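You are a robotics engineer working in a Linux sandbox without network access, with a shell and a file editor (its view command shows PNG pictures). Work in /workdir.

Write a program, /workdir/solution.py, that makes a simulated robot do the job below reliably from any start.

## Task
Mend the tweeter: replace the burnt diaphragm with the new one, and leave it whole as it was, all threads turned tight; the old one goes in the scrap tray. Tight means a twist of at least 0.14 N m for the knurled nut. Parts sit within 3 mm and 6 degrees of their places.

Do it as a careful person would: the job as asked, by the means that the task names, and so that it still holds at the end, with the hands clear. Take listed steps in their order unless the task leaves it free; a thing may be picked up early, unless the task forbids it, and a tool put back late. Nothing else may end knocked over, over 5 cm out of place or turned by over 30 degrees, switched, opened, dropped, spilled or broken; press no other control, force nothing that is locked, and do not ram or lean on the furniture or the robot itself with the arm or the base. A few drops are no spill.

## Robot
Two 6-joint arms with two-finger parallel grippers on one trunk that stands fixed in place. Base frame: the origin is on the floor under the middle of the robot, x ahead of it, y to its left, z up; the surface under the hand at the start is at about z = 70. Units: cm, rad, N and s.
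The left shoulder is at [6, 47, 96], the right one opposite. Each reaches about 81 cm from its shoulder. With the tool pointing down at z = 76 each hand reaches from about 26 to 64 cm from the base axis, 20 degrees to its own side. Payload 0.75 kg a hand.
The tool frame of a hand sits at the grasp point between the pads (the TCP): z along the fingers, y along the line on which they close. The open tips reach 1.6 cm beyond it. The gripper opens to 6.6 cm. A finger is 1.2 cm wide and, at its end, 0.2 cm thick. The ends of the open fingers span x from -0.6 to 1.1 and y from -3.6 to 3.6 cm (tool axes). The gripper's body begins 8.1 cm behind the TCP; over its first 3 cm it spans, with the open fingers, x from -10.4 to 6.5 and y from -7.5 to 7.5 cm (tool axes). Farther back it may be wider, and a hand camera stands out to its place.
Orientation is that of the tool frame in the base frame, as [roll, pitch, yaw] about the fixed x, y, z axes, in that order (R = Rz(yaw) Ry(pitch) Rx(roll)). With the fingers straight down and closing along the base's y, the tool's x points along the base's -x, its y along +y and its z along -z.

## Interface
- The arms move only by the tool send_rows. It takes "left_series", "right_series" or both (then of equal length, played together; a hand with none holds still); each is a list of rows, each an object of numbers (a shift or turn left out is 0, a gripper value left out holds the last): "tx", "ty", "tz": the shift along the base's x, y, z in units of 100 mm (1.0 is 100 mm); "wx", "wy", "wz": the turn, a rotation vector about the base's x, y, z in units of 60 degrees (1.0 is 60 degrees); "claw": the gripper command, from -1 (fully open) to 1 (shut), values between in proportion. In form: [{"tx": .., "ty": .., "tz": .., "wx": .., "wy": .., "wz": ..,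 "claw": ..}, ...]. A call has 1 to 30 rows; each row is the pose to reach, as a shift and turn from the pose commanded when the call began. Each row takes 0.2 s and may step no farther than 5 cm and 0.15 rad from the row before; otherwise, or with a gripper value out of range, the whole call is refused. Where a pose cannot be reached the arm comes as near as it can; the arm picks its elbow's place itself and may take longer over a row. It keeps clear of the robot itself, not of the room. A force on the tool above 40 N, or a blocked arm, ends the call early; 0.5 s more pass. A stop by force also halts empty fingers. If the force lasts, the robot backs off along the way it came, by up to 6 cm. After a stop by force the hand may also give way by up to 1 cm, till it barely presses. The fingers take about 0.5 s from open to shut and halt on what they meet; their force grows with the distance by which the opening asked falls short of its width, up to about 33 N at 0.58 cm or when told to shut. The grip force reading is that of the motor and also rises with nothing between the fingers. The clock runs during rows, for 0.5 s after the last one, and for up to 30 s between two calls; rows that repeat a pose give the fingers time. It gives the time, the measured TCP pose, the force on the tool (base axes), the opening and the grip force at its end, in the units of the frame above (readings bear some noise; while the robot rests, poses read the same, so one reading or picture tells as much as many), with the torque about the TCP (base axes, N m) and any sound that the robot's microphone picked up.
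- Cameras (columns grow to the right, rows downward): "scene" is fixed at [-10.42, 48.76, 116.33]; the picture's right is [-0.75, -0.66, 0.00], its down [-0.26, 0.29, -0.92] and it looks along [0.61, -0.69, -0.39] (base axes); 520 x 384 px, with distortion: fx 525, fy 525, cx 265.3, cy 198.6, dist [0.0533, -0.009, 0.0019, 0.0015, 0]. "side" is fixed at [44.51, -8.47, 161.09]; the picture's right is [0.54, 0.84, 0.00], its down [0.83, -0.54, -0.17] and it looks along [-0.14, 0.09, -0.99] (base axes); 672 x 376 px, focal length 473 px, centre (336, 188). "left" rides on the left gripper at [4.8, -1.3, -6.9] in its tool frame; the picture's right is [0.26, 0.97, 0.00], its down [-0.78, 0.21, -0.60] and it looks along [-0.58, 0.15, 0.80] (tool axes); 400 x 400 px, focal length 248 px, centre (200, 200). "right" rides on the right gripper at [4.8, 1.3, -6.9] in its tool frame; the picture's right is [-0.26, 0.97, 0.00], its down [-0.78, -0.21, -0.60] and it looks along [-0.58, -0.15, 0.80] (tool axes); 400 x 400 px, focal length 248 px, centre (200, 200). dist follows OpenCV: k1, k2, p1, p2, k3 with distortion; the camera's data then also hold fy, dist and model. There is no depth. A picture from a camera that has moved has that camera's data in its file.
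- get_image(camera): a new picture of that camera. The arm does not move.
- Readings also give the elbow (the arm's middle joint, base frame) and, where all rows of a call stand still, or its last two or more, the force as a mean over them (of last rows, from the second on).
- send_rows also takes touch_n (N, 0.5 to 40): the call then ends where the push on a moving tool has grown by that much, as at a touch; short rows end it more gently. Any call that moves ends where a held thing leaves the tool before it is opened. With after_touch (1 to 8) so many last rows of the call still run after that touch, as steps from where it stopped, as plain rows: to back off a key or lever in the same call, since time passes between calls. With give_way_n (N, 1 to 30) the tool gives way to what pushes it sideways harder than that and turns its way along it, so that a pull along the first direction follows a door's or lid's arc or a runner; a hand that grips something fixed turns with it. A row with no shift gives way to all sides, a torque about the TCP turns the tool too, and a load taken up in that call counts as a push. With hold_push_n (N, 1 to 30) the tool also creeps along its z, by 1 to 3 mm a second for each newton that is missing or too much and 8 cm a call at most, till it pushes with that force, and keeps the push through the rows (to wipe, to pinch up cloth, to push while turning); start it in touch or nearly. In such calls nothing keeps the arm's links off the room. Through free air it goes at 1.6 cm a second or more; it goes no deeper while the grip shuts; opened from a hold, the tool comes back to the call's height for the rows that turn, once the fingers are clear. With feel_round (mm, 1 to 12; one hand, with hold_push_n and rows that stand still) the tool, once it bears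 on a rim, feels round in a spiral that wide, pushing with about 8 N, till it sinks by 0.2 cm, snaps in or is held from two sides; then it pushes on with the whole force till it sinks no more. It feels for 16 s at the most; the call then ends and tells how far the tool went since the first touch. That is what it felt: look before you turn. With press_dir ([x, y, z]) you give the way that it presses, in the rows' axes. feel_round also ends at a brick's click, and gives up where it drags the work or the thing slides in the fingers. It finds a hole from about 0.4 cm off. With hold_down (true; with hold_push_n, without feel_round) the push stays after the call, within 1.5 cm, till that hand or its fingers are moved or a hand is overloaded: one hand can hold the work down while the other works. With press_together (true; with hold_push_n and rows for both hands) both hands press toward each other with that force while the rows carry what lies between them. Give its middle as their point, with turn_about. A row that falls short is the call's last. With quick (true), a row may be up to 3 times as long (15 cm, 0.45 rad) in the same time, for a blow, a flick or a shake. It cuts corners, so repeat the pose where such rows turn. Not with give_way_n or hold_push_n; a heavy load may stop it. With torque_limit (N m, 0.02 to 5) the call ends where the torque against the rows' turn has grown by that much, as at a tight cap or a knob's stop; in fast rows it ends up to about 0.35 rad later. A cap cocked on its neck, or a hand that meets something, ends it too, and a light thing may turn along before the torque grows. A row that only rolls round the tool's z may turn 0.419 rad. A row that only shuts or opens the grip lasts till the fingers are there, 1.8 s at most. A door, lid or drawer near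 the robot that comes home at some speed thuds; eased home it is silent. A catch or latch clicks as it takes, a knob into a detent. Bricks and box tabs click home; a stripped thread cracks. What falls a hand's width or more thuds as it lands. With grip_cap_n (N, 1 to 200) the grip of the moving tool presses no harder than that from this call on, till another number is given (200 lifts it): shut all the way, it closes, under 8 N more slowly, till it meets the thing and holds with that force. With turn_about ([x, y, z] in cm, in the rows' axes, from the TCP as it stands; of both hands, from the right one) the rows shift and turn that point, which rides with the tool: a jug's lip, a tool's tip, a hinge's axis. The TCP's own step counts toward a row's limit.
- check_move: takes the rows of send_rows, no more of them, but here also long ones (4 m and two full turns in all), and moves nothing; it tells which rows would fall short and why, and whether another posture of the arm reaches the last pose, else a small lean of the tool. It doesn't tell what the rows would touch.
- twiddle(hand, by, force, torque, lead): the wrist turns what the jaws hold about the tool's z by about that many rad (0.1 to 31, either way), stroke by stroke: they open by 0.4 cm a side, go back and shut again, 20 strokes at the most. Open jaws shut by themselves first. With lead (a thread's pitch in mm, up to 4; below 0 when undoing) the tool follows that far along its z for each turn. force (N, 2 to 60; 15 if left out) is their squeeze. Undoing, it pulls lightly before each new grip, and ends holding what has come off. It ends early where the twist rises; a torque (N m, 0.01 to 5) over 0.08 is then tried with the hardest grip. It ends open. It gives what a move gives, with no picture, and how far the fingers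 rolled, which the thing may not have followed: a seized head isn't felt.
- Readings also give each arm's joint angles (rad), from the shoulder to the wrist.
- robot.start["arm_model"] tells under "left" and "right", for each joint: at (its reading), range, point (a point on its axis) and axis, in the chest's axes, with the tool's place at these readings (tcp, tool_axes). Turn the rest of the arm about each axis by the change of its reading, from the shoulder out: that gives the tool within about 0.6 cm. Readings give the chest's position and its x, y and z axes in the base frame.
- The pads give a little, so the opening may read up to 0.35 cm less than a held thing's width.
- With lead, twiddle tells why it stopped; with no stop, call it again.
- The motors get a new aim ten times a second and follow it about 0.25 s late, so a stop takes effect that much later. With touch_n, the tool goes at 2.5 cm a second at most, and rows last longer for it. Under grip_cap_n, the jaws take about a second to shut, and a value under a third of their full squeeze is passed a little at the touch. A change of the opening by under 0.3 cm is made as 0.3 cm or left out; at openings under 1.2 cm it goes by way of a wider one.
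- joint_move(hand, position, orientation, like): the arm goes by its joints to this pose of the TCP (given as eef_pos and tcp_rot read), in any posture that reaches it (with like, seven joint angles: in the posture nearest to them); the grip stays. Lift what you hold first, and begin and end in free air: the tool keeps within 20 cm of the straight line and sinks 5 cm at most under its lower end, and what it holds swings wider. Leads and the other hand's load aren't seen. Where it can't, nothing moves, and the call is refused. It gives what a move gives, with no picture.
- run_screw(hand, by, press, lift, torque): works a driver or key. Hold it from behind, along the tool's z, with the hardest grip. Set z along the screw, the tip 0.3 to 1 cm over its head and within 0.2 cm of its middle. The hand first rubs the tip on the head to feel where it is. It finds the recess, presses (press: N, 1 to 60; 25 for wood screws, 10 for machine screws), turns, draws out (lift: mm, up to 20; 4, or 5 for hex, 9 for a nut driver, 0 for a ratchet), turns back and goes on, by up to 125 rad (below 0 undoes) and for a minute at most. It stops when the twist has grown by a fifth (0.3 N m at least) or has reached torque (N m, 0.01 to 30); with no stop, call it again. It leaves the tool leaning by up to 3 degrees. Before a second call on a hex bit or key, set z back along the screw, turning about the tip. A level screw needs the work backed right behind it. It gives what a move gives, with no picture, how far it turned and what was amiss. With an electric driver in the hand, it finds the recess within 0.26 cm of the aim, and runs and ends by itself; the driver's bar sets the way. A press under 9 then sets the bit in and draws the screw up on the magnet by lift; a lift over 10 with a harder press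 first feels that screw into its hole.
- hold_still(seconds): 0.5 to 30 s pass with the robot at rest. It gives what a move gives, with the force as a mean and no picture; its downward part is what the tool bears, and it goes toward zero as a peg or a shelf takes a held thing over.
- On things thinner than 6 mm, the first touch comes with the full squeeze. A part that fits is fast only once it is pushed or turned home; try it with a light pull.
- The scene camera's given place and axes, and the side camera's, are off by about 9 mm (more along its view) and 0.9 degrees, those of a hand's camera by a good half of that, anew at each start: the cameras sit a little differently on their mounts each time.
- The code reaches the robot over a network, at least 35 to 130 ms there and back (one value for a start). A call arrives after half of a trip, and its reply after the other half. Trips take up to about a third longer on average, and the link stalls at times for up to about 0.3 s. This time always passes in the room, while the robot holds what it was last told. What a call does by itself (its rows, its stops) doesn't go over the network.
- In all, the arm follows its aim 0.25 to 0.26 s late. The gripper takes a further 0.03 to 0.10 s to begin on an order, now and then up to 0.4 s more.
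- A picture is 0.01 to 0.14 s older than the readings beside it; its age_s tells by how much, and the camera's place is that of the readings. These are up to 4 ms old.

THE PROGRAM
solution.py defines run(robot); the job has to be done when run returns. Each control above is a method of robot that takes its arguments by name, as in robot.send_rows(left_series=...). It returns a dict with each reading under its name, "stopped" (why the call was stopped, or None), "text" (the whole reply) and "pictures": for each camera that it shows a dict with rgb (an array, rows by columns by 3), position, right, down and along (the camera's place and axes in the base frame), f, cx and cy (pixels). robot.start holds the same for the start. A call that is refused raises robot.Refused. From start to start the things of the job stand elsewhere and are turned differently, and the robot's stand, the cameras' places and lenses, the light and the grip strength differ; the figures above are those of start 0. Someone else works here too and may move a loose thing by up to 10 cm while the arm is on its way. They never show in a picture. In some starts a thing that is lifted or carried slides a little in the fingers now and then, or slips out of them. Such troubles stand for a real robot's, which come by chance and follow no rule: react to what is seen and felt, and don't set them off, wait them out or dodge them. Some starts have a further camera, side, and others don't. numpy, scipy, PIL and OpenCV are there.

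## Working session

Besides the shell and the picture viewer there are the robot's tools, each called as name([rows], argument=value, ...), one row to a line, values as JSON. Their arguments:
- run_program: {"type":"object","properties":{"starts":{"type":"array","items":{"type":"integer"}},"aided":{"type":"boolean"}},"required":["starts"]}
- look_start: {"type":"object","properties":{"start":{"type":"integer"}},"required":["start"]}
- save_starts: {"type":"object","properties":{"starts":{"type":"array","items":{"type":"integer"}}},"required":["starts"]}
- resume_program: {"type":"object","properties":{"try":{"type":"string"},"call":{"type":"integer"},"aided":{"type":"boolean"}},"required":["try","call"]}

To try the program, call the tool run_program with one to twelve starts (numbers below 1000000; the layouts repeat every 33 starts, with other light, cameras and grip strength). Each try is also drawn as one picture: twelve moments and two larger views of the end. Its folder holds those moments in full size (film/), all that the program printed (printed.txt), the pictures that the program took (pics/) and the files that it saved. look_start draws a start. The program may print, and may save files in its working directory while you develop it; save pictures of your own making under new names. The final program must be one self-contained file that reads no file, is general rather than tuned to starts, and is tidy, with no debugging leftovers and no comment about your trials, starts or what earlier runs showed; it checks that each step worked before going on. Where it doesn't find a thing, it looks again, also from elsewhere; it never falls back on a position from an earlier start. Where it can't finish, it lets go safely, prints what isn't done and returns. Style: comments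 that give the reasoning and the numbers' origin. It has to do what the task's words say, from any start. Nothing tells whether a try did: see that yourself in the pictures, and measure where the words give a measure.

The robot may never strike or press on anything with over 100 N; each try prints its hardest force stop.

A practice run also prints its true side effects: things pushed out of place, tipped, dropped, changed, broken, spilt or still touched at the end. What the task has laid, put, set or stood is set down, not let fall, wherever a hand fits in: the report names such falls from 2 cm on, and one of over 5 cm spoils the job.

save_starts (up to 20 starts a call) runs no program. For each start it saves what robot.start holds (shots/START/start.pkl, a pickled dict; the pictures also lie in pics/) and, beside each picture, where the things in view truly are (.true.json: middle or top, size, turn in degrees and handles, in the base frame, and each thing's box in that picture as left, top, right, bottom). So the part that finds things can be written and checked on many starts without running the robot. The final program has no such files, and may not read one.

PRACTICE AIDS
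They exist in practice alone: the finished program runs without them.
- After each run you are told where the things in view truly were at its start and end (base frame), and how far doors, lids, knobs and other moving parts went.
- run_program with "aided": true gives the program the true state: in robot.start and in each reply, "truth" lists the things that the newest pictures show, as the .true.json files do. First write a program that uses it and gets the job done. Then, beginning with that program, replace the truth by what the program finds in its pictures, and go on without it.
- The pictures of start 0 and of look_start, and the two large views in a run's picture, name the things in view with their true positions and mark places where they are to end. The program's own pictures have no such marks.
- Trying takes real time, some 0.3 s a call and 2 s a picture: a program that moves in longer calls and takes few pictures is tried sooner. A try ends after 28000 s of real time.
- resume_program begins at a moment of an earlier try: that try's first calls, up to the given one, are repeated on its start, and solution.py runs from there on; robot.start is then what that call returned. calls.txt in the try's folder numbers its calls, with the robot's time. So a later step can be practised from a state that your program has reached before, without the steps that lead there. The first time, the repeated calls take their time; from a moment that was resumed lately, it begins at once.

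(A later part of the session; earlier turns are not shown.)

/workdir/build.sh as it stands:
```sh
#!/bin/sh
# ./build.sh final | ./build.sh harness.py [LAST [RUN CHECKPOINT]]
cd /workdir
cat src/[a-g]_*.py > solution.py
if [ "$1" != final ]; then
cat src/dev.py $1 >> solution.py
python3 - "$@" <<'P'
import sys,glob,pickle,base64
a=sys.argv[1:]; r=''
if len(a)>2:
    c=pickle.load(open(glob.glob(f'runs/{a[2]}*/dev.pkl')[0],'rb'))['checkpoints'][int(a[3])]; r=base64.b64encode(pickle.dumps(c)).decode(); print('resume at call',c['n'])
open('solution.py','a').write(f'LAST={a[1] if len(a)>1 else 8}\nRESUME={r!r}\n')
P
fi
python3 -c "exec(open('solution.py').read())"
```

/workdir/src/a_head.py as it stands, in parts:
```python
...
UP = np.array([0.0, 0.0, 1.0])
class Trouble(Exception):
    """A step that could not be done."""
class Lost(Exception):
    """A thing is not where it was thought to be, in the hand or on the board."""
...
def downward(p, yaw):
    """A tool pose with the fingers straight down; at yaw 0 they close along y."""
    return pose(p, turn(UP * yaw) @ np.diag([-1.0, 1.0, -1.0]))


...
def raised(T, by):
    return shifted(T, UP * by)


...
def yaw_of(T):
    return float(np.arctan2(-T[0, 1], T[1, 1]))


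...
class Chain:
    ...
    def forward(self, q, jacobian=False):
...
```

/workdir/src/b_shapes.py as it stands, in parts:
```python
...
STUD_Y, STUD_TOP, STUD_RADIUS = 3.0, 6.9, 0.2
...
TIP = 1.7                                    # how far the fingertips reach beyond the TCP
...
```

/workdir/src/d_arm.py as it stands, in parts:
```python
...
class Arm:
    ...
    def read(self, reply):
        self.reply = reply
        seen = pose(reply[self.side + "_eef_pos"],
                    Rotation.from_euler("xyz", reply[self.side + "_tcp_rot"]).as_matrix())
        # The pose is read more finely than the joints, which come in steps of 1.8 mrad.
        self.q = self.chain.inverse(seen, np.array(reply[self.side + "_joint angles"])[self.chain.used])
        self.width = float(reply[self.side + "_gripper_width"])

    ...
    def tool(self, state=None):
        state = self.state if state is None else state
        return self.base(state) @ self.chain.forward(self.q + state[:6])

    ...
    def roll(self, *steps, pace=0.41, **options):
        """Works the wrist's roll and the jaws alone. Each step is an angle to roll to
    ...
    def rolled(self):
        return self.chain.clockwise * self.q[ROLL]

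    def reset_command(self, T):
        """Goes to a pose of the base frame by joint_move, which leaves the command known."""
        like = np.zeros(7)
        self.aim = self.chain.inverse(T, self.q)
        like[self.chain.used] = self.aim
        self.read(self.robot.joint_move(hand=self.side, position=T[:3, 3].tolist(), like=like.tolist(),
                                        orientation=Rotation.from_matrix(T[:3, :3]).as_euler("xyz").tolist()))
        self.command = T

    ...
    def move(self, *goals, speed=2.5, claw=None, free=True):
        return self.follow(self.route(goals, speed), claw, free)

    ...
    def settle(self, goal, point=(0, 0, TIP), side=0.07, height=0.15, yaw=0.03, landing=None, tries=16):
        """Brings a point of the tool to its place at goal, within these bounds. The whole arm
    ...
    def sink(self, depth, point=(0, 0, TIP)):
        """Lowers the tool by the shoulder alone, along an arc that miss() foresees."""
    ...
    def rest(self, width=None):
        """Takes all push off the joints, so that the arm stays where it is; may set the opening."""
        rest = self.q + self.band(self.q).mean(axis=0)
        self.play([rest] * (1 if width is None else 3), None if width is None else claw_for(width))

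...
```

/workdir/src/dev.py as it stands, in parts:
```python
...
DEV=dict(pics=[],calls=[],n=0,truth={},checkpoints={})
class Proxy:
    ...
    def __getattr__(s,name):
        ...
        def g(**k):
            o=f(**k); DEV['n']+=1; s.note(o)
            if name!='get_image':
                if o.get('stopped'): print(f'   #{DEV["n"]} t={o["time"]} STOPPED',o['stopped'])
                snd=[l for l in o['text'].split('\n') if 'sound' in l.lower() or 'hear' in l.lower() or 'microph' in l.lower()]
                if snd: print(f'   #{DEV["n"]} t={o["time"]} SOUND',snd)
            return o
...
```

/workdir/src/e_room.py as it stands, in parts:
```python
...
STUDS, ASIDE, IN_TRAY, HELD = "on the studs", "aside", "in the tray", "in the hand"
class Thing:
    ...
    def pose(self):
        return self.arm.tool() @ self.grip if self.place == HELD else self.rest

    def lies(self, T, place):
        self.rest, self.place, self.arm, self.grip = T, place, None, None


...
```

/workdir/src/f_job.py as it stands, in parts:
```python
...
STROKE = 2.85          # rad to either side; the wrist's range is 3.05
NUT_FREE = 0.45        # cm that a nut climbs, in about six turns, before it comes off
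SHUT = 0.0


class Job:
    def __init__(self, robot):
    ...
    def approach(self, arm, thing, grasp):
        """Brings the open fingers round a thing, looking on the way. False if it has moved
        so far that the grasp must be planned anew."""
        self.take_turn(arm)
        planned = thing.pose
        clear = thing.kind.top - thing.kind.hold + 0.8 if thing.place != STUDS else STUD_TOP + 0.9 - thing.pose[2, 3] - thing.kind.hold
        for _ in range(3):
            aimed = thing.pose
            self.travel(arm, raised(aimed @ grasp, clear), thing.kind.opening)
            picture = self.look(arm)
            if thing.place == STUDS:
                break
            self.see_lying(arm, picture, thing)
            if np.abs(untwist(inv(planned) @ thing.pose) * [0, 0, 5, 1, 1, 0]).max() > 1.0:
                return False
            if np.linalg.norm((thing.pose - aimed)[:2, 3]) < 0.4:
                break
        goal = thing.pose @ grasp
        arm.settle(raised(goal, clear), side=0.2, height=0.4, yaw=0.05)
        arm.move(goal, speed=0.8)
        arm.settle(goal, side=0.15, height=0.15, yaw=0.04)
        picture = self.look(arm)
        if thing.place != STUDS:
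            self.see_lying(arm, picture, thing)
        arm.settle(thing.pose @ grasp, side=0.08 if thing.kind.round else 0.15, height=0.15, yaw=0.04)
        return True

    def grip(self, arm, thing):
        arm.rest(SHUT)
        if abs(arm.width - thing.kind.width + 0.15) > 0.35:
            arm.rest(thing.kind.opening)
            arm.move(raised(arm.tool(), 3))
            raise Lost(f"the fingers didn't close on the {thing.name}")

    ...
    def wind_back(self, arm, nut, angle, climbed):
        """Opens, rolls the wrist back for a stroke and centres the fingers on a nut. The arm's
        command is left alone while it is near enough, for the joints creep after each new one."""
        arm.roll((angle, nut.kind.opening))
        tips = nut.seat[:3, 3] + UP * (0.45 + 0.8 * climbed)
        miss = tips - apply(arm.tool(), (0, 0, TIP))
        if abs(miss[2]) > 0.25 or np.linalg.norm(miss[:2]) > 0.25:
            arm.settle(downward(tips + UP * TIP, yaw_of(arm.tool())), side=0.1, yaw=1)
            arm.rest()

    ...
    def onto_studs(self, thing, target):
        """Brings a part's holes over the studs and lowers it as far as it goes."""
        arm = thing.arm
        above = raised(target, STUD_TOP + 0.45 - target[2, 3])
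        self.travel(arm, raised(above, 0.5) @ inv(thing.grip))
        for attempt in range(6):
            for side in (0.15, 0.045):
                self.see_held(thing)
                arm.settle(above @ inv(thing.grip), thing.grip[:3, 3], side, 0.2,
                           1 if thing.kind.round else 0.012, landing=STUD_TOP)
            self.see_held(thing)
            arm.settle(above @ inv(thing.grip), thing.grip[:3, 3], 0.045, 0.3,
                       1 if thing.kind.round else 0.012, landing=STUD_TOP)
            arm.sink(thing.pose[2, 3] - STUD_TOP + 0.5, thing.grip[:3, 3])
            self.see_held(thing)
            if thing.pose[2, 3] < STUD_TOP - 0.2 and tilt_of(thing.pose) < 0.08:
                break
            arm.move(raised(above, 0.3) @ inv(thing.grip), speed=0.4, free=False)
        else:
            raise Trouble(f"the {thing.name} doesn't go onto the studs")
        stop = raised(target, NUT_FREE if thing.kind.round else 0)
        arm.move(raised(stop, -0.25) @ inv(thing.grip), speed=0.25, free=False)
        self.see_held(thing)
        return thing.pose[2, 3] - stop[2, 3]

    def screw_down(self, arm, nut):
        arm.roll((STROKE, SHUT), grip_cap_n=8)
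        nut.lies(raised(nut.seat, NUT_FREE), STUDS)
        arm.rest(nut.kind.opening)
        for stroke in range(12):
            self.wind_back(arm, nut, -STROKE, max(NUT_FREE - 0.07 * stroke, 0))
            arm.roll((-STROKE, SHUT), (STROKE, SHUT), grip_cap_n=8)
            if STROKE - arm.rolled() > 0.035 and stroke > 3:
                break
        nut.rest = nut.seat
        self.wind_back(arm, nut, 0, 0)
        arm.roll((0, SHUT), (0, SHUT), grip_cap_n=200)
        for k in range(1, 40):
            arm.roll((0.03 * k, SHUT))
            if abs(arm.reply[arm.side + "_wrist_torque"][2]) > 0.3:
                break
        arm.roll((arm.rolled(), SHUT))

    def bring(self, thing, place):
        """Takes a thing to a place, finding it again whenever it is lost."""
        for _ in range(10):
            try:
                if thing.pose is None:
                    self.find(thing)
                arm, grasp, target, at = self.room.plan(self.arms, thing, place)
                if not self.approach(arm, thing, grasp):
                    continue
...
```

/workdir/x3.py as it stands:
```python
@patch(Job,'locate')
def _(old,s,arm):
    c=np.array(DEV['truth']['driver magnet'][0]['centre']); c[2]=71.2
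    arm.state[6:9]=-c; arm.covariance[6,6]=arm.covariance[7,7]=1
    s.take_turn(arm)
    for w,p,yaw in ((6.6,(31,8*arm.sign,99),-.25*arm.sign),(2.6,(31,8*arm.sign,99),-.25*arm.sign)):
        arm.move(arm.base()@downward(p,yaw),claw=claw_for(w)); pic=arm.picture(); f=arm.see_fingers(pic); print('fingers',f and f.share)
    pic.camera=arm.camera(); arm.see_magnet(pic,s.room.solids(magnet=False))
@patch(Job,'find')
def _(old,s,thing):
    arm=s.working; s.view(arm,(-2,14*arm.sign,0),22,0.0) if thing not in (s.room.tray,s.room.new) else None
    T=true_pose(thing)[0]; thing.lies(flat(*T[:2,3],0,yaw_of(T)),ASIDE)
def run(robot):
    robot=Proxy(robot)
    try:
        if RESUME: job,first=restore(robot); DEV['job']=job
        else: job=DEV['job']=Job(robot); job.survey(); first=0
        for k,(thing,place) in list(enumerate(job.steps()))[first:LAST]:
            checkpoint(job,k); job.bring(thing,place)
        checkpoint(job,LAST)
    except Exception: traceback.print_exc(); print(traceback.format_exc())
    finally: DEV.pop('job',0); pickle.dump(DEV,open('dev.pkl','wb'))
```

```bash
cd /workdir; cut -c1-200 runs/012_start4/printed.txt | head -70
```

```text
tool [0.05 3.06 8.07] w3.32 g0.0 F[1.5, 2.7, 0.2] M[0.0, -0.03, -0.02] lag[  0 -28  -4   2  -1  -9]
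   #65 t=194.6 roll -2.847 tool [0.03 3.07 8.07] w2.05 g33.1 F[4.1, 6.5, -0.5] M[-0.25, 0.14, -0.06] lag[  0 -27  -6   2   1  -3] nut [0.  3.  5.6] y10 t0
   #66 t=195.6 roll -2.512 tool [0.04 3.05 8.07] w2.05 g33.1 F[2.6, 3.7, -0.3] M[-0.29, 0.06, 0.0] lag[  0 -27  -8   2   1  12] nut [0.  3.  5.6] y-9 t0
   #67 t=196.5 roll -2.475 tool [0.03 3.05 8.07] w2.05 g32.6 F[-2.7, -4.4, 0.2] M[-0.02, -0.31, 0.05] lag[  0 -27  -7   2   1  15] nut [0.  3.  5.6] y-11 t0
   #68 t=197.5 roll -2.431 tool [0.04 3.04 8.07] w2.05 g32.9 F[-3.2, -4.7, -0.3] M[0.0, -0.28, 0.09] lag[  0 -25 -10   2   3  11] nut [0.  3.  5.6] y-14 t0
   #69 t=198.5 roll -2.385 tool [0.03 3.03 8.08] w2.05 g32.9 F[-4.2, -4.1, 0.4] M[0.07, -0.01, 0.03] lag[  0 -27  -7   1  -1   5] nut [0.  3.  5.6] y-17 t0
   #70 t=199.5 roll -2.348 tool [0.05 3.05 8.06] w2.05 g32.8 F[6.8, 10.5, 3.8] M[-0.48, 0.12, 0.09] lag[  0 -26 -10   2   4   8] nut [0.  3.  5.6] y-19 t0
   #71 t=200.4 roll -2.309 tool [0.03 3.03 8.07] w2.05 g32.6 F[-1.4, -3.5, 0.6] M[0.09, -0.23, 0.08] lag[  0 -23 -15   2   8   9] nut [0.  3.  5.6] y-21 t0
   #72 t=201.4 roll -2.269 tool [0.02 3.   8.09] w2.01 g33.5 F[-8.0, -11.7, -0.6] M[0.37, -0.18, 0.07] lag[  0 -27  -7   3  -3   9] nut [0.  3.  5.6] y-23 t0
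   #73 t=202.4 roll -2.232 tool [0.04 3.03 8.06] w2.05 g33.1 F[4.0, 6.3, 0.0] M[-0.49, 0.07, 0.1] lag[  0 -28  -6   2  -1  12] nut [0.  3.  5.6] y-25 t0
   #74 t=203.4 roll -2.194 tool [0.04 3.04 8.05] w2.05 g33.1 F[0.4, 2.6, -0.3] M[-0.39, 0.13, 0.08] lag[  0 -27  -9   2   2  14] nut [0.  3.  5.6] y-27 t0
   #75 t=204.4 roll -2.155 tool [0.04 3.04 8.05] w2.05 g32.8 F[2.5, 3.8, 0.9] M[-0.31, 0.05, 0.09] lag[  0 -27  -7   2   1  15] nut [0.  3.  5.6] y-30 t0
   #76 t=205.3 roll -2.111 tool [0.05 3.04 8.05] w2.05 g33.7 F[3.4, 4.8, 2.1] M[-0.46, 0.19, 0.17] lag[  0 -27  -7   3   1  11] nut [0.  3.  5.6] y-32 t0
   #77 t=206.3 roll -2.076 tool [0.04 3.04 8.05] w2.05 g33.4 F[0.8, 1.0, -0.3] M[-0.25, -0.01, 0.14] lag[  0 -28  -7   3   0  16] nut [0.  3.  5.6] y-34 t0
   #78 t=207.2 roll -2.036 tool [0.03 2.99 8.1 ] w2.01 g32.3 F[-7.2, -13.1, -1.3] M[0.36, -0.21, 0.15] lag[  1 -26  -9   1  -1  16] nut [0.  3.  5.6] y-36 t0
   #79 t=208.2 roll -1.994 tool [0.05 3.01 8.09] w2.05 g32.9 F[2.0, 3.3, 0.0] M[-0.44, 0.13, 0.17] lag[  1 -27  -5   1  -3  14] nut [0.  3.  5.6] y-38 t0
   #80 t=209.2 roll -1.959 tool [0.05 3.02 8.07] w2.05 g33.1 F[3.4, 2.7, -0.2] M[-0.42, 0.12, 0.2] lag[  0 -28  -6   3  -2  19] nut [0.  3.  5.6] y-40 t0
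   #81 t=210.1 roll -1.920 tool [0.07 3.04 8.06] w2.05 g33.4 F[7.4, 9.2, 5.9] M[-0.35, 0.18, 0.22] lag[  0 -27  -7   3   1  20] nut [0.  3.  5.6] y-42 t0
   #82 t=211.1 roll -1.885 tool [0.05 3.02 8.07] w2.05 g32.7 F[-4.2, -6.7, 0.5] M[0.07, -0.2, 0.23] lag[  0 -26 -10   3   2  25] nut [0.  3.  5.6] y-44 t0
   #83 t=212.0 roll -1.847 tool [0.05 3.01 8.06] w2.05 g32.6 F[-3.1, -5.2, 0.3] M[0.06, -0.17, 0.22] lag[  0 -27  -8   3   0  27] nut [0.  3.  5.6] y-45 t0
   #84 t=213.1 roll -1.798 tool [0.07 2.99 8.11] w2.01 g33.0 F[0.6, -0.5, 0.3] M[-0.31, 0.14, 0.17] lag[  1 -26  -7   2  -2  18] nut [-0.05  3.    5.6 ] y-45 t0
   #85 t=214.0 roll -1.757 tool [0.08 2.99 8.04] w2.01 g32.1 F[7.6, 9.5, 5.5] M[-0.39, 0.17, 0.19] lag[  1 -27  -8   2   1  17] nut [-0.05  3.    5.6 ] y-45 t0
   #86 t=215.0 roll -1.720 tool [0.07 3.01 8.05] w2.05 g32.9 F[4.7, 7.2, 6.5] M[-0.21, 0.12, 0.13] lag[  1 -27  -9   2   1  20] nut [-0.05  3.    5.6 ] y-45 t0
time: 215.0
left_eef_pos: [30.15, 29.59, 97.53]
left_tcp_rot: [-3.115, 0.038, -3.128]
left_wrist_force: [1.0, 1.2, -0.2]
left_wrist_torque: [0.0, -0.01, -0.01]
left_gripper_width: 5.89
left_grip_force: 0.0
left_joint angles: [0.625, -0.188, 0.0, 2.066, -0.002, 1.216, 0.639]
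left_elbow: [6.19, 46.89, 126.59]
right_eef_pos: [38.19, 1.56, 79.25]
right_tcp_rot: [-3.095, 0.009, -0.447]
right_wrist_force: [4.7, 7.2, 6.5]
right_wrist_torque: [-0.21, 0.12, 0.13]
right_gripper_width: 2.05
right_grip_force: 32.9
right_joint angles: [0.981, 1.0, 0.0, 0.841, 0.016, 1.255, -1.719]
right_elbow: [21.8, -23.4, 107.2]
right joints allow a turn about the tool's z of: [4.712, -1.222]
chest position: [-0.0, -0.02, 95.98]
chest axes: [[1.0, 0.0, 0.0001], [0.0, 1.0, 0.0001], [-0.0001, -0.0001, 1.0]]
   #87 t=215.9 roll -1.674 tool [0.06 2.96 8.15] w2.05 g32.7 F[-6.3, -11.1, -0.1] M[0.29, -0.14, 0.19] lag[  0 -25  -8   4  -3  14] nut [0.05 3.   5.6 ] y-45 t0
   #88 t=216.9 roll -1.638 tool [0.08 2.98 8.13] w2.05 g33.2 F[1.7, -1.7, 0.1] M[-0.21, 0.13, 0.25] lag[  0 -24 -10   6   1  18] nut [0.05 3.   5.6 ] y-46 t0
   #89 t=217.8 roll -1.599 tool [0.09 3.   8.1 ] w2.05 g33.3 F[-0.1, -3.2, 0.5] M[-0.16, 0.08, 0.26] lag[  0 -26  -9   5   1  19] nut [0.05 3.   5.6 ] y-48 t0
   #90 t=218.8 roll -1.567 tool [0.09 2.99 8.1 ] w2.05 g33.2 F[-4.9, -8.2, -0.8] M[0.22, -0.22, 0.26] lag[  0 -25 -11   6   2  27] nut [0.05 3.   5.6 ] y-49 t0
   #91 t=219.8 roll -1.528 tool [0.1  2.98 8.1 ] w2.05 g33.1 F[-4.0, -7.0, 0.0] M[0.17, -0.17, 0.3] lag[  0 -24 -12   6   3  28] nut [0.05 3.   5.6 ] y-50 t0
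   #92 t=220.7 roll -1.486 tool [0.11 2.97 8.1 ] w2.05 g33.6 F[-6.1, -9.3, 0.6] M[0.24, -0.18, 0.36] lag[  1 -25  -9   5   0  26] nut [0.05 3.   5.6 ] y-52 t0
   #93 t=221.7 roll -1.447 tool [0.16 2.94 8.1 ] w2.05 g32.9 F[-5.4, -10.3, 0.5] M[0.18, -0.22, 0.35] lag[  2 -27  -6   5  -3  27] nut [0.05 3.   5.6 ] y-53 t0
   #94 t=222.6 roll -1.406 tool [0.2  2.94 8.09] w2.05 g33.2 F[5.5, 5.4, 5.2] M[-0.24, 0.25, 0.33] lag[  1 -28  -4   8  -3  26] nut [0.05 3.   5.6 ] y-53 t0
   #95 t=223.6 roll -1.365 tool [0.2  2.89 8.1 ] w2.05 g32.8 F[-4.5, -10.8, -0.4] M[0.21, -0.09, 0.29] lag[  2 -27  -6   7  -3  25] nut [0.05 3.   5.6 ] y-53 t0
   #96 t=224.5 roll -1.322 tool [0.23 2.86 8.08] w2.05 g32.9 F[4.5, 2.4, 3.3] M[-0.15, 0.18, 0.29] lag[  2 -26 -10   9   0  22] nut [0.05 3.   5.6 ] y-54 t0
   #97 t=225.7 roll -1.273 tool [0.21 2.79 8.11] w2.05 g33.2 F[-5.2, -10.9, -1.2] M[0.19, -0.33, 0.19] lag[  2 -23 -13  11   0  13] nut [0.05 3.   5.6 ] y-54 t0
   #98 t=226.6 roll -1.240 tool [0.25 2.78 8.1 ] w2.05 g33.2 F[6.3, 5.1, 4.2] M[-0.32, 0.1, 0.19] lag[  4 -26  -7   7  -5  20] nut [0.05 3.   5.6 ] y-54 t0
   #99 t=227.6 roll -1.193 tool [0.26 2.74 8.1 ] w2.01 g32.9 F[2.2, -2.6, 3.6] M[0.06, 0.05, 0.2] lag[  4 -27  -6   9  -8  13] nut [0.05 3.   5.6 ] y-54 t0
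   #100 t=228.6 roll -1.162 tool [0.26 2.73 8.1 ] w2.01 g33.0 F[-5.1, -11.3, 0.2] M[0.15, -0.1, 0.21] lag[  4 -27  -7   9  -8  22] nut [0.05 3.   5.6 ] y-54 t0
   #101 t=229.5 roll -1.128 tool [0.28 2.7  8.1 ] w2.01 g32.8 F[-1.8, -5.2, 2.3] M[0.0, -0.11, 0.31] lag[  5 -27  -7   8  -8  28] nut [0.05 3.   5.6 ] y-54 t0
   #102 t=230.5 roll -1.087 tool [0.29 2.64 8.08] w2.01 g32.2 F[-5.8, -12.9, 0.3] M[0.16, -0.14, 0.24] lag[  5 -26  -9   8  -9  27] nut [0.05 3.   5.6 ] y-54 t0
   #103 t=231.4 roll -1.037 tool [0.29 2.61 8.07] w1.98 g32.7 F[0.4, -3.7, 4.7] M[-0.05, 0.06, 0.11] lag[  6 -27  -7   8 -11  17] nut [0.05 3.   5.6 ] y-54 t0
   #104 t=232.4 roll -0.997 tool [0.28 2.55 8.08] w1.95 g33.3 F[6.3, 5.2, 7.8] M[-0.4, 0.19, 0.12] lag[  6 -25 -10   8 -11  17] nut [0.05 3.   5.6 ] y-54 t0
   #105 t=233.3 roll -0.957 tool [0.28 2.53 8.08] w1.95 g33.3 F[1.0, -2.4, 7.4] M[0.0, 0.12, 0.15] lag[  6 -23 -15   8  -7  17] nut [0.05 3.   5.6 ] y-54 t0
time: 235.9
left_eef_pos: [30.15, 29.59, 97.54]
left_tcp_rot: [-3.115, 0.038, -3.128]
left_wrist_force: [0.1, 1.3, 0.6]
left_mean force: [0.2, 0.14, -0.11]
left_wrist_torque: [-0.02, -0.03, 0.01]
left_gripper_width: 5.89
left_grip_force: 0.1
```

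```bash
cd /workdir
python3 - <<'P'
s=open('src/f_job.py').read()
a=s.index('    def screw_down'); b=s.index('    def bring')
s=s[:a]+'''    def tighten(self, arm, nut):
        """Turns a nut in small steps and reads the twist after each. True once it is tight."""
        angle = min(arm.rolled(), STROKE - 1.2)
        self.wind_back(arm, nut, angle, 0.0)
        arm.roll((angle, SHUT))
        twists = []
        for step in range(1, 16):
            if not arm.roll((angle + 0.07 * step, SHUT)):
                break
            twists.append(arm.twist_felt())
            # Fingers that slip on the knurl soon walk off it: six steps beyond TIGHT must do.
            if np.mean(twists[-2:]) > TIGHT_ENOUGH or np.sum(np.array(twists) > TIGHT) > 6:
                break
        return len(twists) > 1 and np.mean(twists[-2:]) > TIGHT + 0.05

    def screw_down(self, arm, nut):
        """Starts a nut that is held against its thread, runs it down and tightens it."""
        nut.lies(nut.seat, STUDS)
        for stroke in range(24):
            if stroke:
                self.wind_back(arm, nut, -STROKE, max(NUT_FREE - 0.07 * stroke, 0))
                arm.roll((-STROKE, SHUT))
            if abs(arm.width - nut.kind.width) > 0.4:
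                raise Lost(f"the {nut.name} is not on its stud")
            if stroke in (1, 11, 12):
                # The first stroke may be too short to catch the thread; by the 11th it has missed.
                arm.move(raised(arm.tool(), -0.2), free=False)
            # The stop comes 0.25 s late, so the strokes slow down where the seat is due.
            ran = arm.roll((STROKE, SHUT), pace=0.41 if stroke < 6 else 0.25, torque_limit=0.1)
            if stroke in (0, 1, 11, 12) or not ran:
                arm.rest(nut.kind.opening)
            if not ran and self.tighten(arm, nut):
                return
        raise Trouble(f"the {nut.name} doesn't come tight")

'''+s[b:]
s=s.replace('''            arm.sink(thing.pose[2, 3] - STUD_TOP + 0.5, thing.grip[:3, 3])
''','''            for _ in range(3):
                before = thing.pose[2, 3]
                arm.sink(before - STUD_TOP + 0.55, thing.grip[:3, 3])
                if thing.pose[2, 3] < STUD_TOP - 0.3 or thing.pose[2, 3] > before - 0.06:
                    break
''')
s=s.replace("arm.settle(downward(tips + UP * TIP, yaw_of(arm.tool())), side=0.1, yaw=1)","arm.settle(downward(tips + UP * TIP, yaw_of(arm.tool())), side=0.12, height=0.18, yaw=1)")
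s=s.replace("SHUT = 0.0\n","""SHUT = 0.0
TIGHT = 0.14           # N m, from the task
TIGHT_ENOUGH = 0.23    # as read: the wrist's friction and the noise each make up to 0.03 of it
""")
open('src/f_job.py','w').write(s)
s=open('src/d_arm.py').read()
s=s.replace('''    def reset_command''','''    def twist_felt(self):
        """The torque that resists a clockwise roll."""
        return -float(self.chain.forward(self.q)[:3, 2] @ self.reply[self.side + "_wrist_torque"])

    def reset_command''')
open('src/d_arm.py','w').write(s)
d=open('src/dev.py').read()
d=d.replace("""                if o.get('stopped'): print(f'   #{DEV["n"]} t={o["time"]} STOPPED',o['stopped'])""","""                if o.get('stopped'): print(f'   #{DEV["n"]} t={o["time"]} STOPPED',o['stopped'][:150])""")
open('src/dev.py','w').write(d)
x=open('x3.py').read()
x=x.replace("except Exception: traceback.print_exc(); print(traceback.format_exc())","except Exception: print(traceback.format_exc()[-900:])")
x=x.replace("    finally: DEV.pop","    finally: print('\\n'+'.'*3000); DEV.pop")
open('x3.py','w').write(x)
P
./build.sh x3.py 8
```

```text
(no output)
```

run_program(starts=[4,0,2], aided=true)

```text
start 4: the program ran to its end; ended at 918 s after 695 calls; force stops 0; side effects: none; picture: runs/013_start4/film.png
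truly, at the start (base frame, cm): new diaphragm middle [38.2, -20.3, 72.0], turned -13.0 degrees; black back cover middle [38.5, -2.0, 76.0], turned -90.0 degrees; knurled nut middle [38.5, 1.0, 77.5], turned -90.0 degrees; knurled nut middle [38.5, -5.0, 77.5], turned -90.0 degrees; burnt diaphragm middle [38.5, -2.0, 75.2], turned -90.0 degrees; scrap top [39.5, 13.0, 71.6], turned -90.0 degrees; scrap tray middle [39.5, 13.0, 72.6], turned -90.0 degrees; tweeter leaflet middle [56.0, -2.0, 84.5], turned -90.0 degrees; driver magnet middle [38.5, -2.0, 74.6], turned -90.0 degrees; service board middle [46.0, -2.0, 71.0], turned -90.0 degrees; small yellow t-shirt middle [36.2, -42.1, 72.6], its own corners (two of the hem, then the upper outer ends) [[38.0, -42.9, 70.1], [34.6, -37.1, 70.1], [32.4, -33.4, 70.5], [42.8, -49.4, 70.1]], the middle of its top edge [36.1, -30.6, 70.1], 24% lying open
truly, at the end (base frame, cm): new diaphragm middle [38.6, -2.0, 75.2], turned -90.0 degrees; black back cover middle [38.6, -2.1, 76.0], turned -91.0 degrees; knurled nut middle [38.6, 0.9, 77.5], turned 173.0 degrees; knurled nut middle [38.6, -5.1, 77.5], turned -172.0 degrees; burnt diaphragm middle [39.8, 12.8, 72.4], turned 90.0 degrees; scrap top [39.6, 13.0, 71.6], turned -90.0 degrees; driver magnet middle [38.6, -2.1, 74.6], turned -90.0 degrees; service board middle [46.1, -2.0, 71.0], turned -90.0 degrees; scrap tray middle [39.6, 13.0, 72.6], turned -90.0 degrees; tweeter leaflet middle [56.0, -2.0, 84.5], turned -90.0 degrees; small yellow t-shirt middle [36.2, -42.1, 72.6], its own corners (two of the hem, then the upper outer ends) [[38.0, -42.9, 70.1], [34.6, -37.1, 70.1], [32.4, -33.4, 70.5], [42.8, -49.4, 70.1]], the middle of its top edge [36.1, -30.6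, 70.1], 24% lying open
........................................................................................................................................................................................................................................................................................................................................................................................................................................................................................................................................................................................................................................................................................................................................................................................................................................................................................................................................................................................................................................................................................................................................................................................................................................................................................................................................................................................................................................................................................................................................................................................................................................................................................................................................................................................................................................................................................................................................................................................................................................................................................................................................................................................................................................................................................................................................................................................................................................................................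...........................................................................................................................

start 0: the program ran to its end; ended at 708 s after 441 calls; force stops 0; side effects: none; picture: runs/013_start0/film.png
truly, at the start (base frame, cm): new diaphragm middle [43.6, -17.2, 72.0], turned 96.0 degrees; black back cover middle [43.5, -2.0, 76.0], turned -90.0 degrees; knurled nut middle [43.5, 1.0, 77.5], turned -90.0 degrees; knurled nut middle [43.5, -5.0, 77.5], turned -90.0 degrees; burnt diaphragm middle [43.5, -2.0, 75.2], turned -90.0 degrees; scrap top [44.5, 13.0, 71.6], turned -90.0 degrees; scrap tray middle [44.5, 13.0, 72.6], turned -90.0 degrees; driver magnet middle [43.5, -2.0, 74.6], turned -90.0 degrees; small yellow t-shirt middle [41.2, -42.1, 72.6], its own corners (two of the hem, then the upper outer ends) [[43.0, -42.9, 70.1], [39.6, -37.1, 70.1], [37.4, -33.4, 70.5], [47.8, -49.4, 70.1]], the middle of its top edge [41.1, -30.6, 70.1], 24% lying open; tweeter leaflet middle [61.0, -2.0, 84.5], turned -90.0 degrees; service board middle [51.0, -2.0, 71.0], turned -90.0 degrees; paint brush middle [66.0, -38.0, 70.8], turned 5.0 degrees
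truly, at the end (base frame, cm): new diaphragm middle [43.5, -2.1, 75.2], turned -91.0 degrees; black back cover middle [43.4, -2.1, 76.0], turned -91.0 degrees; knurled nut middle [43.6, 1.0, 77.5], turned -157.0 degrees; knurled nut middle [43.5, -5.0, 77.5], turned -145.0 degrees; burnt diaphragm middle [44.6, 12.5, 72.4], turned 89.0 degrees; scrap top [44.5, 13.0, 71.6], turned -90.0 degrees; driver magnet middle [43.5, -2.0, 74.6], turned -91.0 degrees; service board middle [51.0, -2.0, 71.0], turned -90.0 degrees; scrap tray middle [44.5, 13.0, 72.6], turned -90.0 degrees; tweeter leaflet middle [61.0, -2.0, 84.5], turned -90.0 degrees; small yellow t-shirt middle [41.2, -42.1, 72.6], its own corners (two of the hem, then the upper outer ends) [[43.0, -42.9, 70.1], [39.6, -37.1, 70.1], [37.4, -33.4, 70.5], [47.8, -49.4, 70.1]], the middle of its top edge [41.1, -30.6, 70.1], 24% lying open; sponge middle [79.5, -23.0, 71.6]
............................................................................................................................................................................................................................................................................................................................................................................................................................................................................................................................................................................................................................................................................................................................................................................................................................................................................................................................................................................................................................................................................................................................................................................................................................................................................................................................................................................................................................................................................................................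.......................................................................................................................................................................................................................................................................................................................................................................................................................................................................................................................................................................................................................................................................................................................................................................................................................................................................................................................................................................................................................................................................................

start 2: the program ran to its end; ended at 594 s after 376 calls; force stops 0; side effects: none; picture: runs/013_start2/film.png
truly, at the start (base frame, cm): new diaphragm middle [39.2, -7.3, 72.0], turned -97.0 degrees; black back cover middle [43.5, 8.0, 76.0], turned -90.0 degrees; knurled nut middle [43.5, 11.0, 77.5], turned -90.0 degrees; knurled nut middle [43.5, 5.0, 77.5], turned -90.0 degrees; burnt diaphragm middle [43.5, 8.0, 75.2], turned -90.0 degrees; scrap top [44.5, 23.0, 71.6], turned -90.0 degrees; scrap tray middle [44.5, 23.0, 72.6], turned -90.0 degrees; driver magnet middle [43.5, 8.0, 74.6], turned -90.0 degrees; tweeter leaflet middle [61.0, 8.0, 84.5], turned -90.0 degrees; service board middle [51.0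, 8.0, 71.0], turned -90.0 degrees; small yellow t-shirt middle [41.2, -32.1, 72.6], its own corners (two of the hem, then the upper outer ends) [[43.0, -32.9, 70.1], [39.6, -27.0, 70.1], [37.4, -23.4, 70.5], [47.8, -39.4, 70.1]], the middle of its top edge [41.1, -20.6, 70.1], 24% lying open
truly, at the end (base frame, cm): new diaphragm middle [43.6, 7.9, 75.2], turned -90.0 degrees; black back cover middle [43.6, 8.0, 76.0], turned -91.0 degrees; knurled nut middle [43.6, 10.9, 77.5], turned -134.0 degrees; knurled nut middle [43.5, 4.9, 77.5], turned -127.0 degrees; burnt diaphragm middle [44.7, 22.8, 72.4], turned -90.0 degrees; scrap top [44.6, 22.9, 71.6], turned -90.0 degrees; driver magnet middle [43.6, 7.9, 74.6], turned -90.0 degrees; service board middle [51.1, 7.9, 71.0], turned -90.0 degrees; scrap tray middle [44.6, 22.9, 72.6], turned -90.0 degrees; tweeter leaflet middle [61.1, 7.9, 84.5], turned -90.0 degrees; small yellow t-shirt middle [41.2, -32.1, 72.6], its own corners (two of the hem, then the upper outer ends) [[43.0, -32.9, 70.1], [39.6, -27.0, 70.1], [37.4, -23.4, 70.5], [47.8, -39.4, 70.1]], the middle of its top edge [41.1, -20.6, 70.1], 24% lying open
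................................................................................................................................................................................................................................................................................................................................................................................................................................................................................................................................................................................................................................................................................................................................................................................................................................................................................................................................................................................................................................................................................................................................................................................................................................................................................................................................................................................................................................................................................................................................................................................................................................................................................................................................................................................................................................................................................................................................................................................................................................................................................................................................................................................................................................................................................................................................................................................................................................................................................................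...................................................................................................
```

```bash
cd /workdir; for r in 013_start4 013_start0 013_start2; do echo == $r; grep -E "checkpoint|PLAN|STOPPED|SOUND|Looking|NOT SEEN|not seen|Error|Trouble|settle False" runs/$r/printed.txt | cut -c1-170; done
```

```text
== 013_start4
=== checkpoint 0 at call 27 t=35.3
#27 t=35.3 PLAN right nut aside: right grasp yaw 60 lean 0 -> [-0.5 -9.5  0. ] y-0.0 t0.0 aside
=== checkpoint 1 at call 75 t=132.3
#75 t=132.3 PLAN left nut aside: right grasp yaw 60 lean 0 -> [-8.5 -5.5  0. ] y-0.0 t0.0 aside
=== checkpoint 2 at call 119 t=220.3
#119 t=220.3 PLAN cover aside: right grasp yaw 90 lean 0 -> [ -7.7 -12.5   0. ] y-30.0 t0.0 aside
=== checkpoint 3 at call 134 t=240.2
#134 t=240.2 PLAN burnt diaphragm in the tray: left grasp yaw 90 lean 0 -> [ 1.  15.   0.4] y180.0 t0.0 in the tray
=== checkpoint 4 at call 151 t=268.4
#151 t=268.4 PLAN new diaphragm on the studs: right grasp yaw 167 lean 0 -> [0.  0.  3.2] y-0.0 t0.0 on the studs
=== checkpoint 5 at call 180 t=305.3
#180 t=305.3 PLAN cover on the studs: right grasp yaw 60 lean 0 -> [0.  0.  4.1] y-0.0 t0.0 on the studs
   #210 t=336.2 settle False calls 16 miss mm [ 0.7 -0.8 -0.6] deg [-0.4 -0.  -0. ]
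   #227 t=351.6 settle False calls 16 miss mm [-1.3  0.4 -0.7] deg [ 0.1 -0.1 -0. ]
=== checkpoint 6 at call 234 t=359.7
#234 t=359.7 PLAN right nut on the studs: right grasp yaw 60 lean 0 -> [ 0.   -3.    5.63] y-0.0 t0.0 on the studs
   #292 t=457.5 STOPPED stopped in row 5 (right hand): the torque grew by the amount asked; the commanded pose is now the measured one
   #320 t=485.9 STOPPED stopped in row 3 (right hand): the torque grew by the amount asked; the commanded pose is now the measured one
   #334 t=499.1 pic 58 r magnet not seen [(0.73, 60)]
=== checkpoint 7 at call 334 t=499.1
#334 t=499.1 PLAN left nut on the studs: right grasp yaw 60 lean 0 -> [0.   3.   5.63] y-0.0 t0.0 on the studs
   #383 t=552.2 settle False calls 16 miss mm [ 1.9  3.3 -9.8] deg [ 0.9 -0.2 -0.1]
   #400 t=568.7 settle False calls 16 miss mm [-1.1 -2.8 -0.6] deg [-0.   0.  -0.4]
   #450 t=614.7 settle False calls 16 miss mm [-0.1 -1.3 -3.4] deg [-0.4  0.   0.1]
   #484 t=654.3 settle False calls 16 miss mm [ -4.6  -4.4 -14.6] deg [-1.2  0.9 -0.2]
   #488 t=659.1 STOPPED stopped in row 7 (right hand): the torque grew by the amount asked; the commanded pose is now the measured one
   #506 t=680.1 settle False calls 16 miss mm [-2.  -3.4 -6.1] deg [-0.7  0.5 -0. ]
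   #558 t=743.8 settle False calls 16 miss mm [1.9 2.1 5.3] deg [ 0.4 -0.3  0. ]
   #561 t=748.5 STOPPED stopped in row 7 (right hand): the torque grew by the amount asked; the commanded pose is now the measured one
   #579 t=768.1 settle False calls 16 miss mm [-2.3  1.   3.6] deg [-0.9  0.9 -0.2]
   #663 t=887.1 STOPPED stopped in row 17 (right hand): the torque grew by the amount asked; the commanded pose is now the measured one
   #695 t=917.7 pic 75 r magnet not seen [(0.62, 61)]
=== checkpoint 8 at call 695 t=917.7
== 013_start0
=== checkpoint 0 at call 27 t=38.6
#27 t=38.6 PLAN right nut aside: right grasp yaw 60 lean 0 -> [-5.3 -8.5  0. ] y-0.0 t0.0 aside
=== checkpoint 1 at call 73 t=133.8
#73 t=133.8 PLAN left nut aside: left grasp yaw -30 lean 0 -> [-8.5 12.5  0. ] y-0.0 t0.0 aside
=== checkpoint 2 at call 139 t=250.2
#139 t=250.2 PLAN cover aside: right grasp yaw -90 lean 0 -> [ -8.5 -15.5   0. ] y180.0 t0.0 aside
=== checkpoint 3 at call 156 t=279.0
#156 t=279.0 PLAN burnt diaphragm in the tray: left grasp yaw 90 lean 9 -> [ 1.  15.   0.4] y180.0 t0.0 in the tray
=== checkpoint 4 at call 173 t=309.9
#173 t=309.9 PLAN new diaphragm on the studs: right grasp yaw 96 lean 0 -> [0.  0.  3.2] y-0.0 t0.0 on the studs
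   #207 t=357.1 settle False calls 16 miss mm [-0.7 -1.3 -0.7] deg [-0.   0.1 -0.2]
=== checkpoint 5 at call 227 t=379.3
#227 t=379.3 PLAN cover on the studs: right grasp yaw 90 lean 0 -> [0.  0.  4.1] y-0.0 t0.0 on the studs
=== checkpoint 6 at call 249 t=411.2
#249 t=411.2 PLAN right nut on the studs: right grasp yaw 60 lean 0 -> [ 0.   -3.    5.63] y-0.0 t0.0 on the studs
   #298 t=509.5 STOPPED stopped in row 4 (right hand): the torque grew by the amount asked; the commanded pose is now the measured one
=== checkpoint 7 at call 322 t=535.3
#322 t=535.3 PLAN left nut on the studs: left grasp yaw -30 lean 0 -> [0.   3.   5.63] y-30.0 t0.0 on the studs
   #353 t=573.6 settle False calls 16 miss mm [-1.2 -0.3 -3. ] deg [-0.4 -0.1  0.1]
   #370 t=590.7 settle False calls 16 miss mm [ 0.8 -1.9  4.3] deg [-0.9 -0.4 -0.2]
   #403 t=641.3 settle False calls 16 miss mm [-0.9  0.7  1.3] deg [-0. -0.  0.]
   #424 t=689.9 STOPPED stopped in row 7 (left hand): the torque grew by the amount asked; the commanded pose is now the measured one
=== checkpoint 8 at call 441 t=707.4
== 013_start2
   #19 t=25.7 pic 7 l magnet not seen [(0.44, 36), (0.51, 39)]
=== checkpoint 0 at call 27 t=39.3
#27 t=39.3 PLAN right nut aside: left grasp yaw -30 lean 0 -> [-9.3  3.5  0. ] y-0.0 t0.0 aside
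=== checkpoint 1 at call 63 t=119.1
#63 t=119.1 PLAN left nut aside: left grasp yaw -60 lean 0 -> [-9.3  8.5  0. ] y-0.0 t0.0 aside
=== checkpoint 2 at call 94 t=194.7
#94 t=194.7 PLAN cover aside: left grasp yaw -90 lean 0 -> [-9.3 16.5  0. ] y-0.0 t0.0 aside
=== checkpoint 3 at call 110 t=217.0
#110 t=217.0 PLAN burnt diaphragm in the tray: left grasp yaw -90 lean 0 -> [ 1.  15.   0.4] y-0.0 t0.0 in the tray
=== checkpoint 4 at call 126 t=239.1
#126 t=239.1 PLAN new diaphragm on the studs: right grasp yaw 83 lean 0 -> [-8.5 -9.5  0. ] y-0.0 t0.0 aside
#142 t=263.0 PLAN new diaphragm on the studs: left grasp yaw -90 lean 0 -> [0.  0.  3.2] y-0.0 t0.0 on the studs
=== checkpoint 5 at call 176 t=303.3
#176 t=303.3 PLAN cover on the studs: left grasp yaw -90 lean 0 -> [0.  0.  4.1] y-0.0 t0.0 on the studs
=== checkpoint 6 at call 196 t=326.4
#196 t=326.4 PLAN right nut on the studs: left grasp yaw -60 lean 0 -> [ 0.   -3.    5.63] y-0.0 t0.0 on the studs
   #255 t=428.1 STOPPED stopped in row 7 (left hand): the torque grew by the amount asked; the commanded pose is now the measured one
   #265 t=437.8 pic 63 l magnet not seen [(0.68, 71)]
=== checkpoint 7 at call 265 t=437.8
#265 t=437.8 PLAN left nut on the studs: left grasp yaw -60 lean 0 -> [0.   3.   5.63] y30.0 t0.0 on the studs
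   #367 t=585.8 STOPPED stopped in row 12 (left hand): the torque grew by the amount asked; the commanded pose is now the measured one
=== checkpoint 8 at call 376 t=594.2
```

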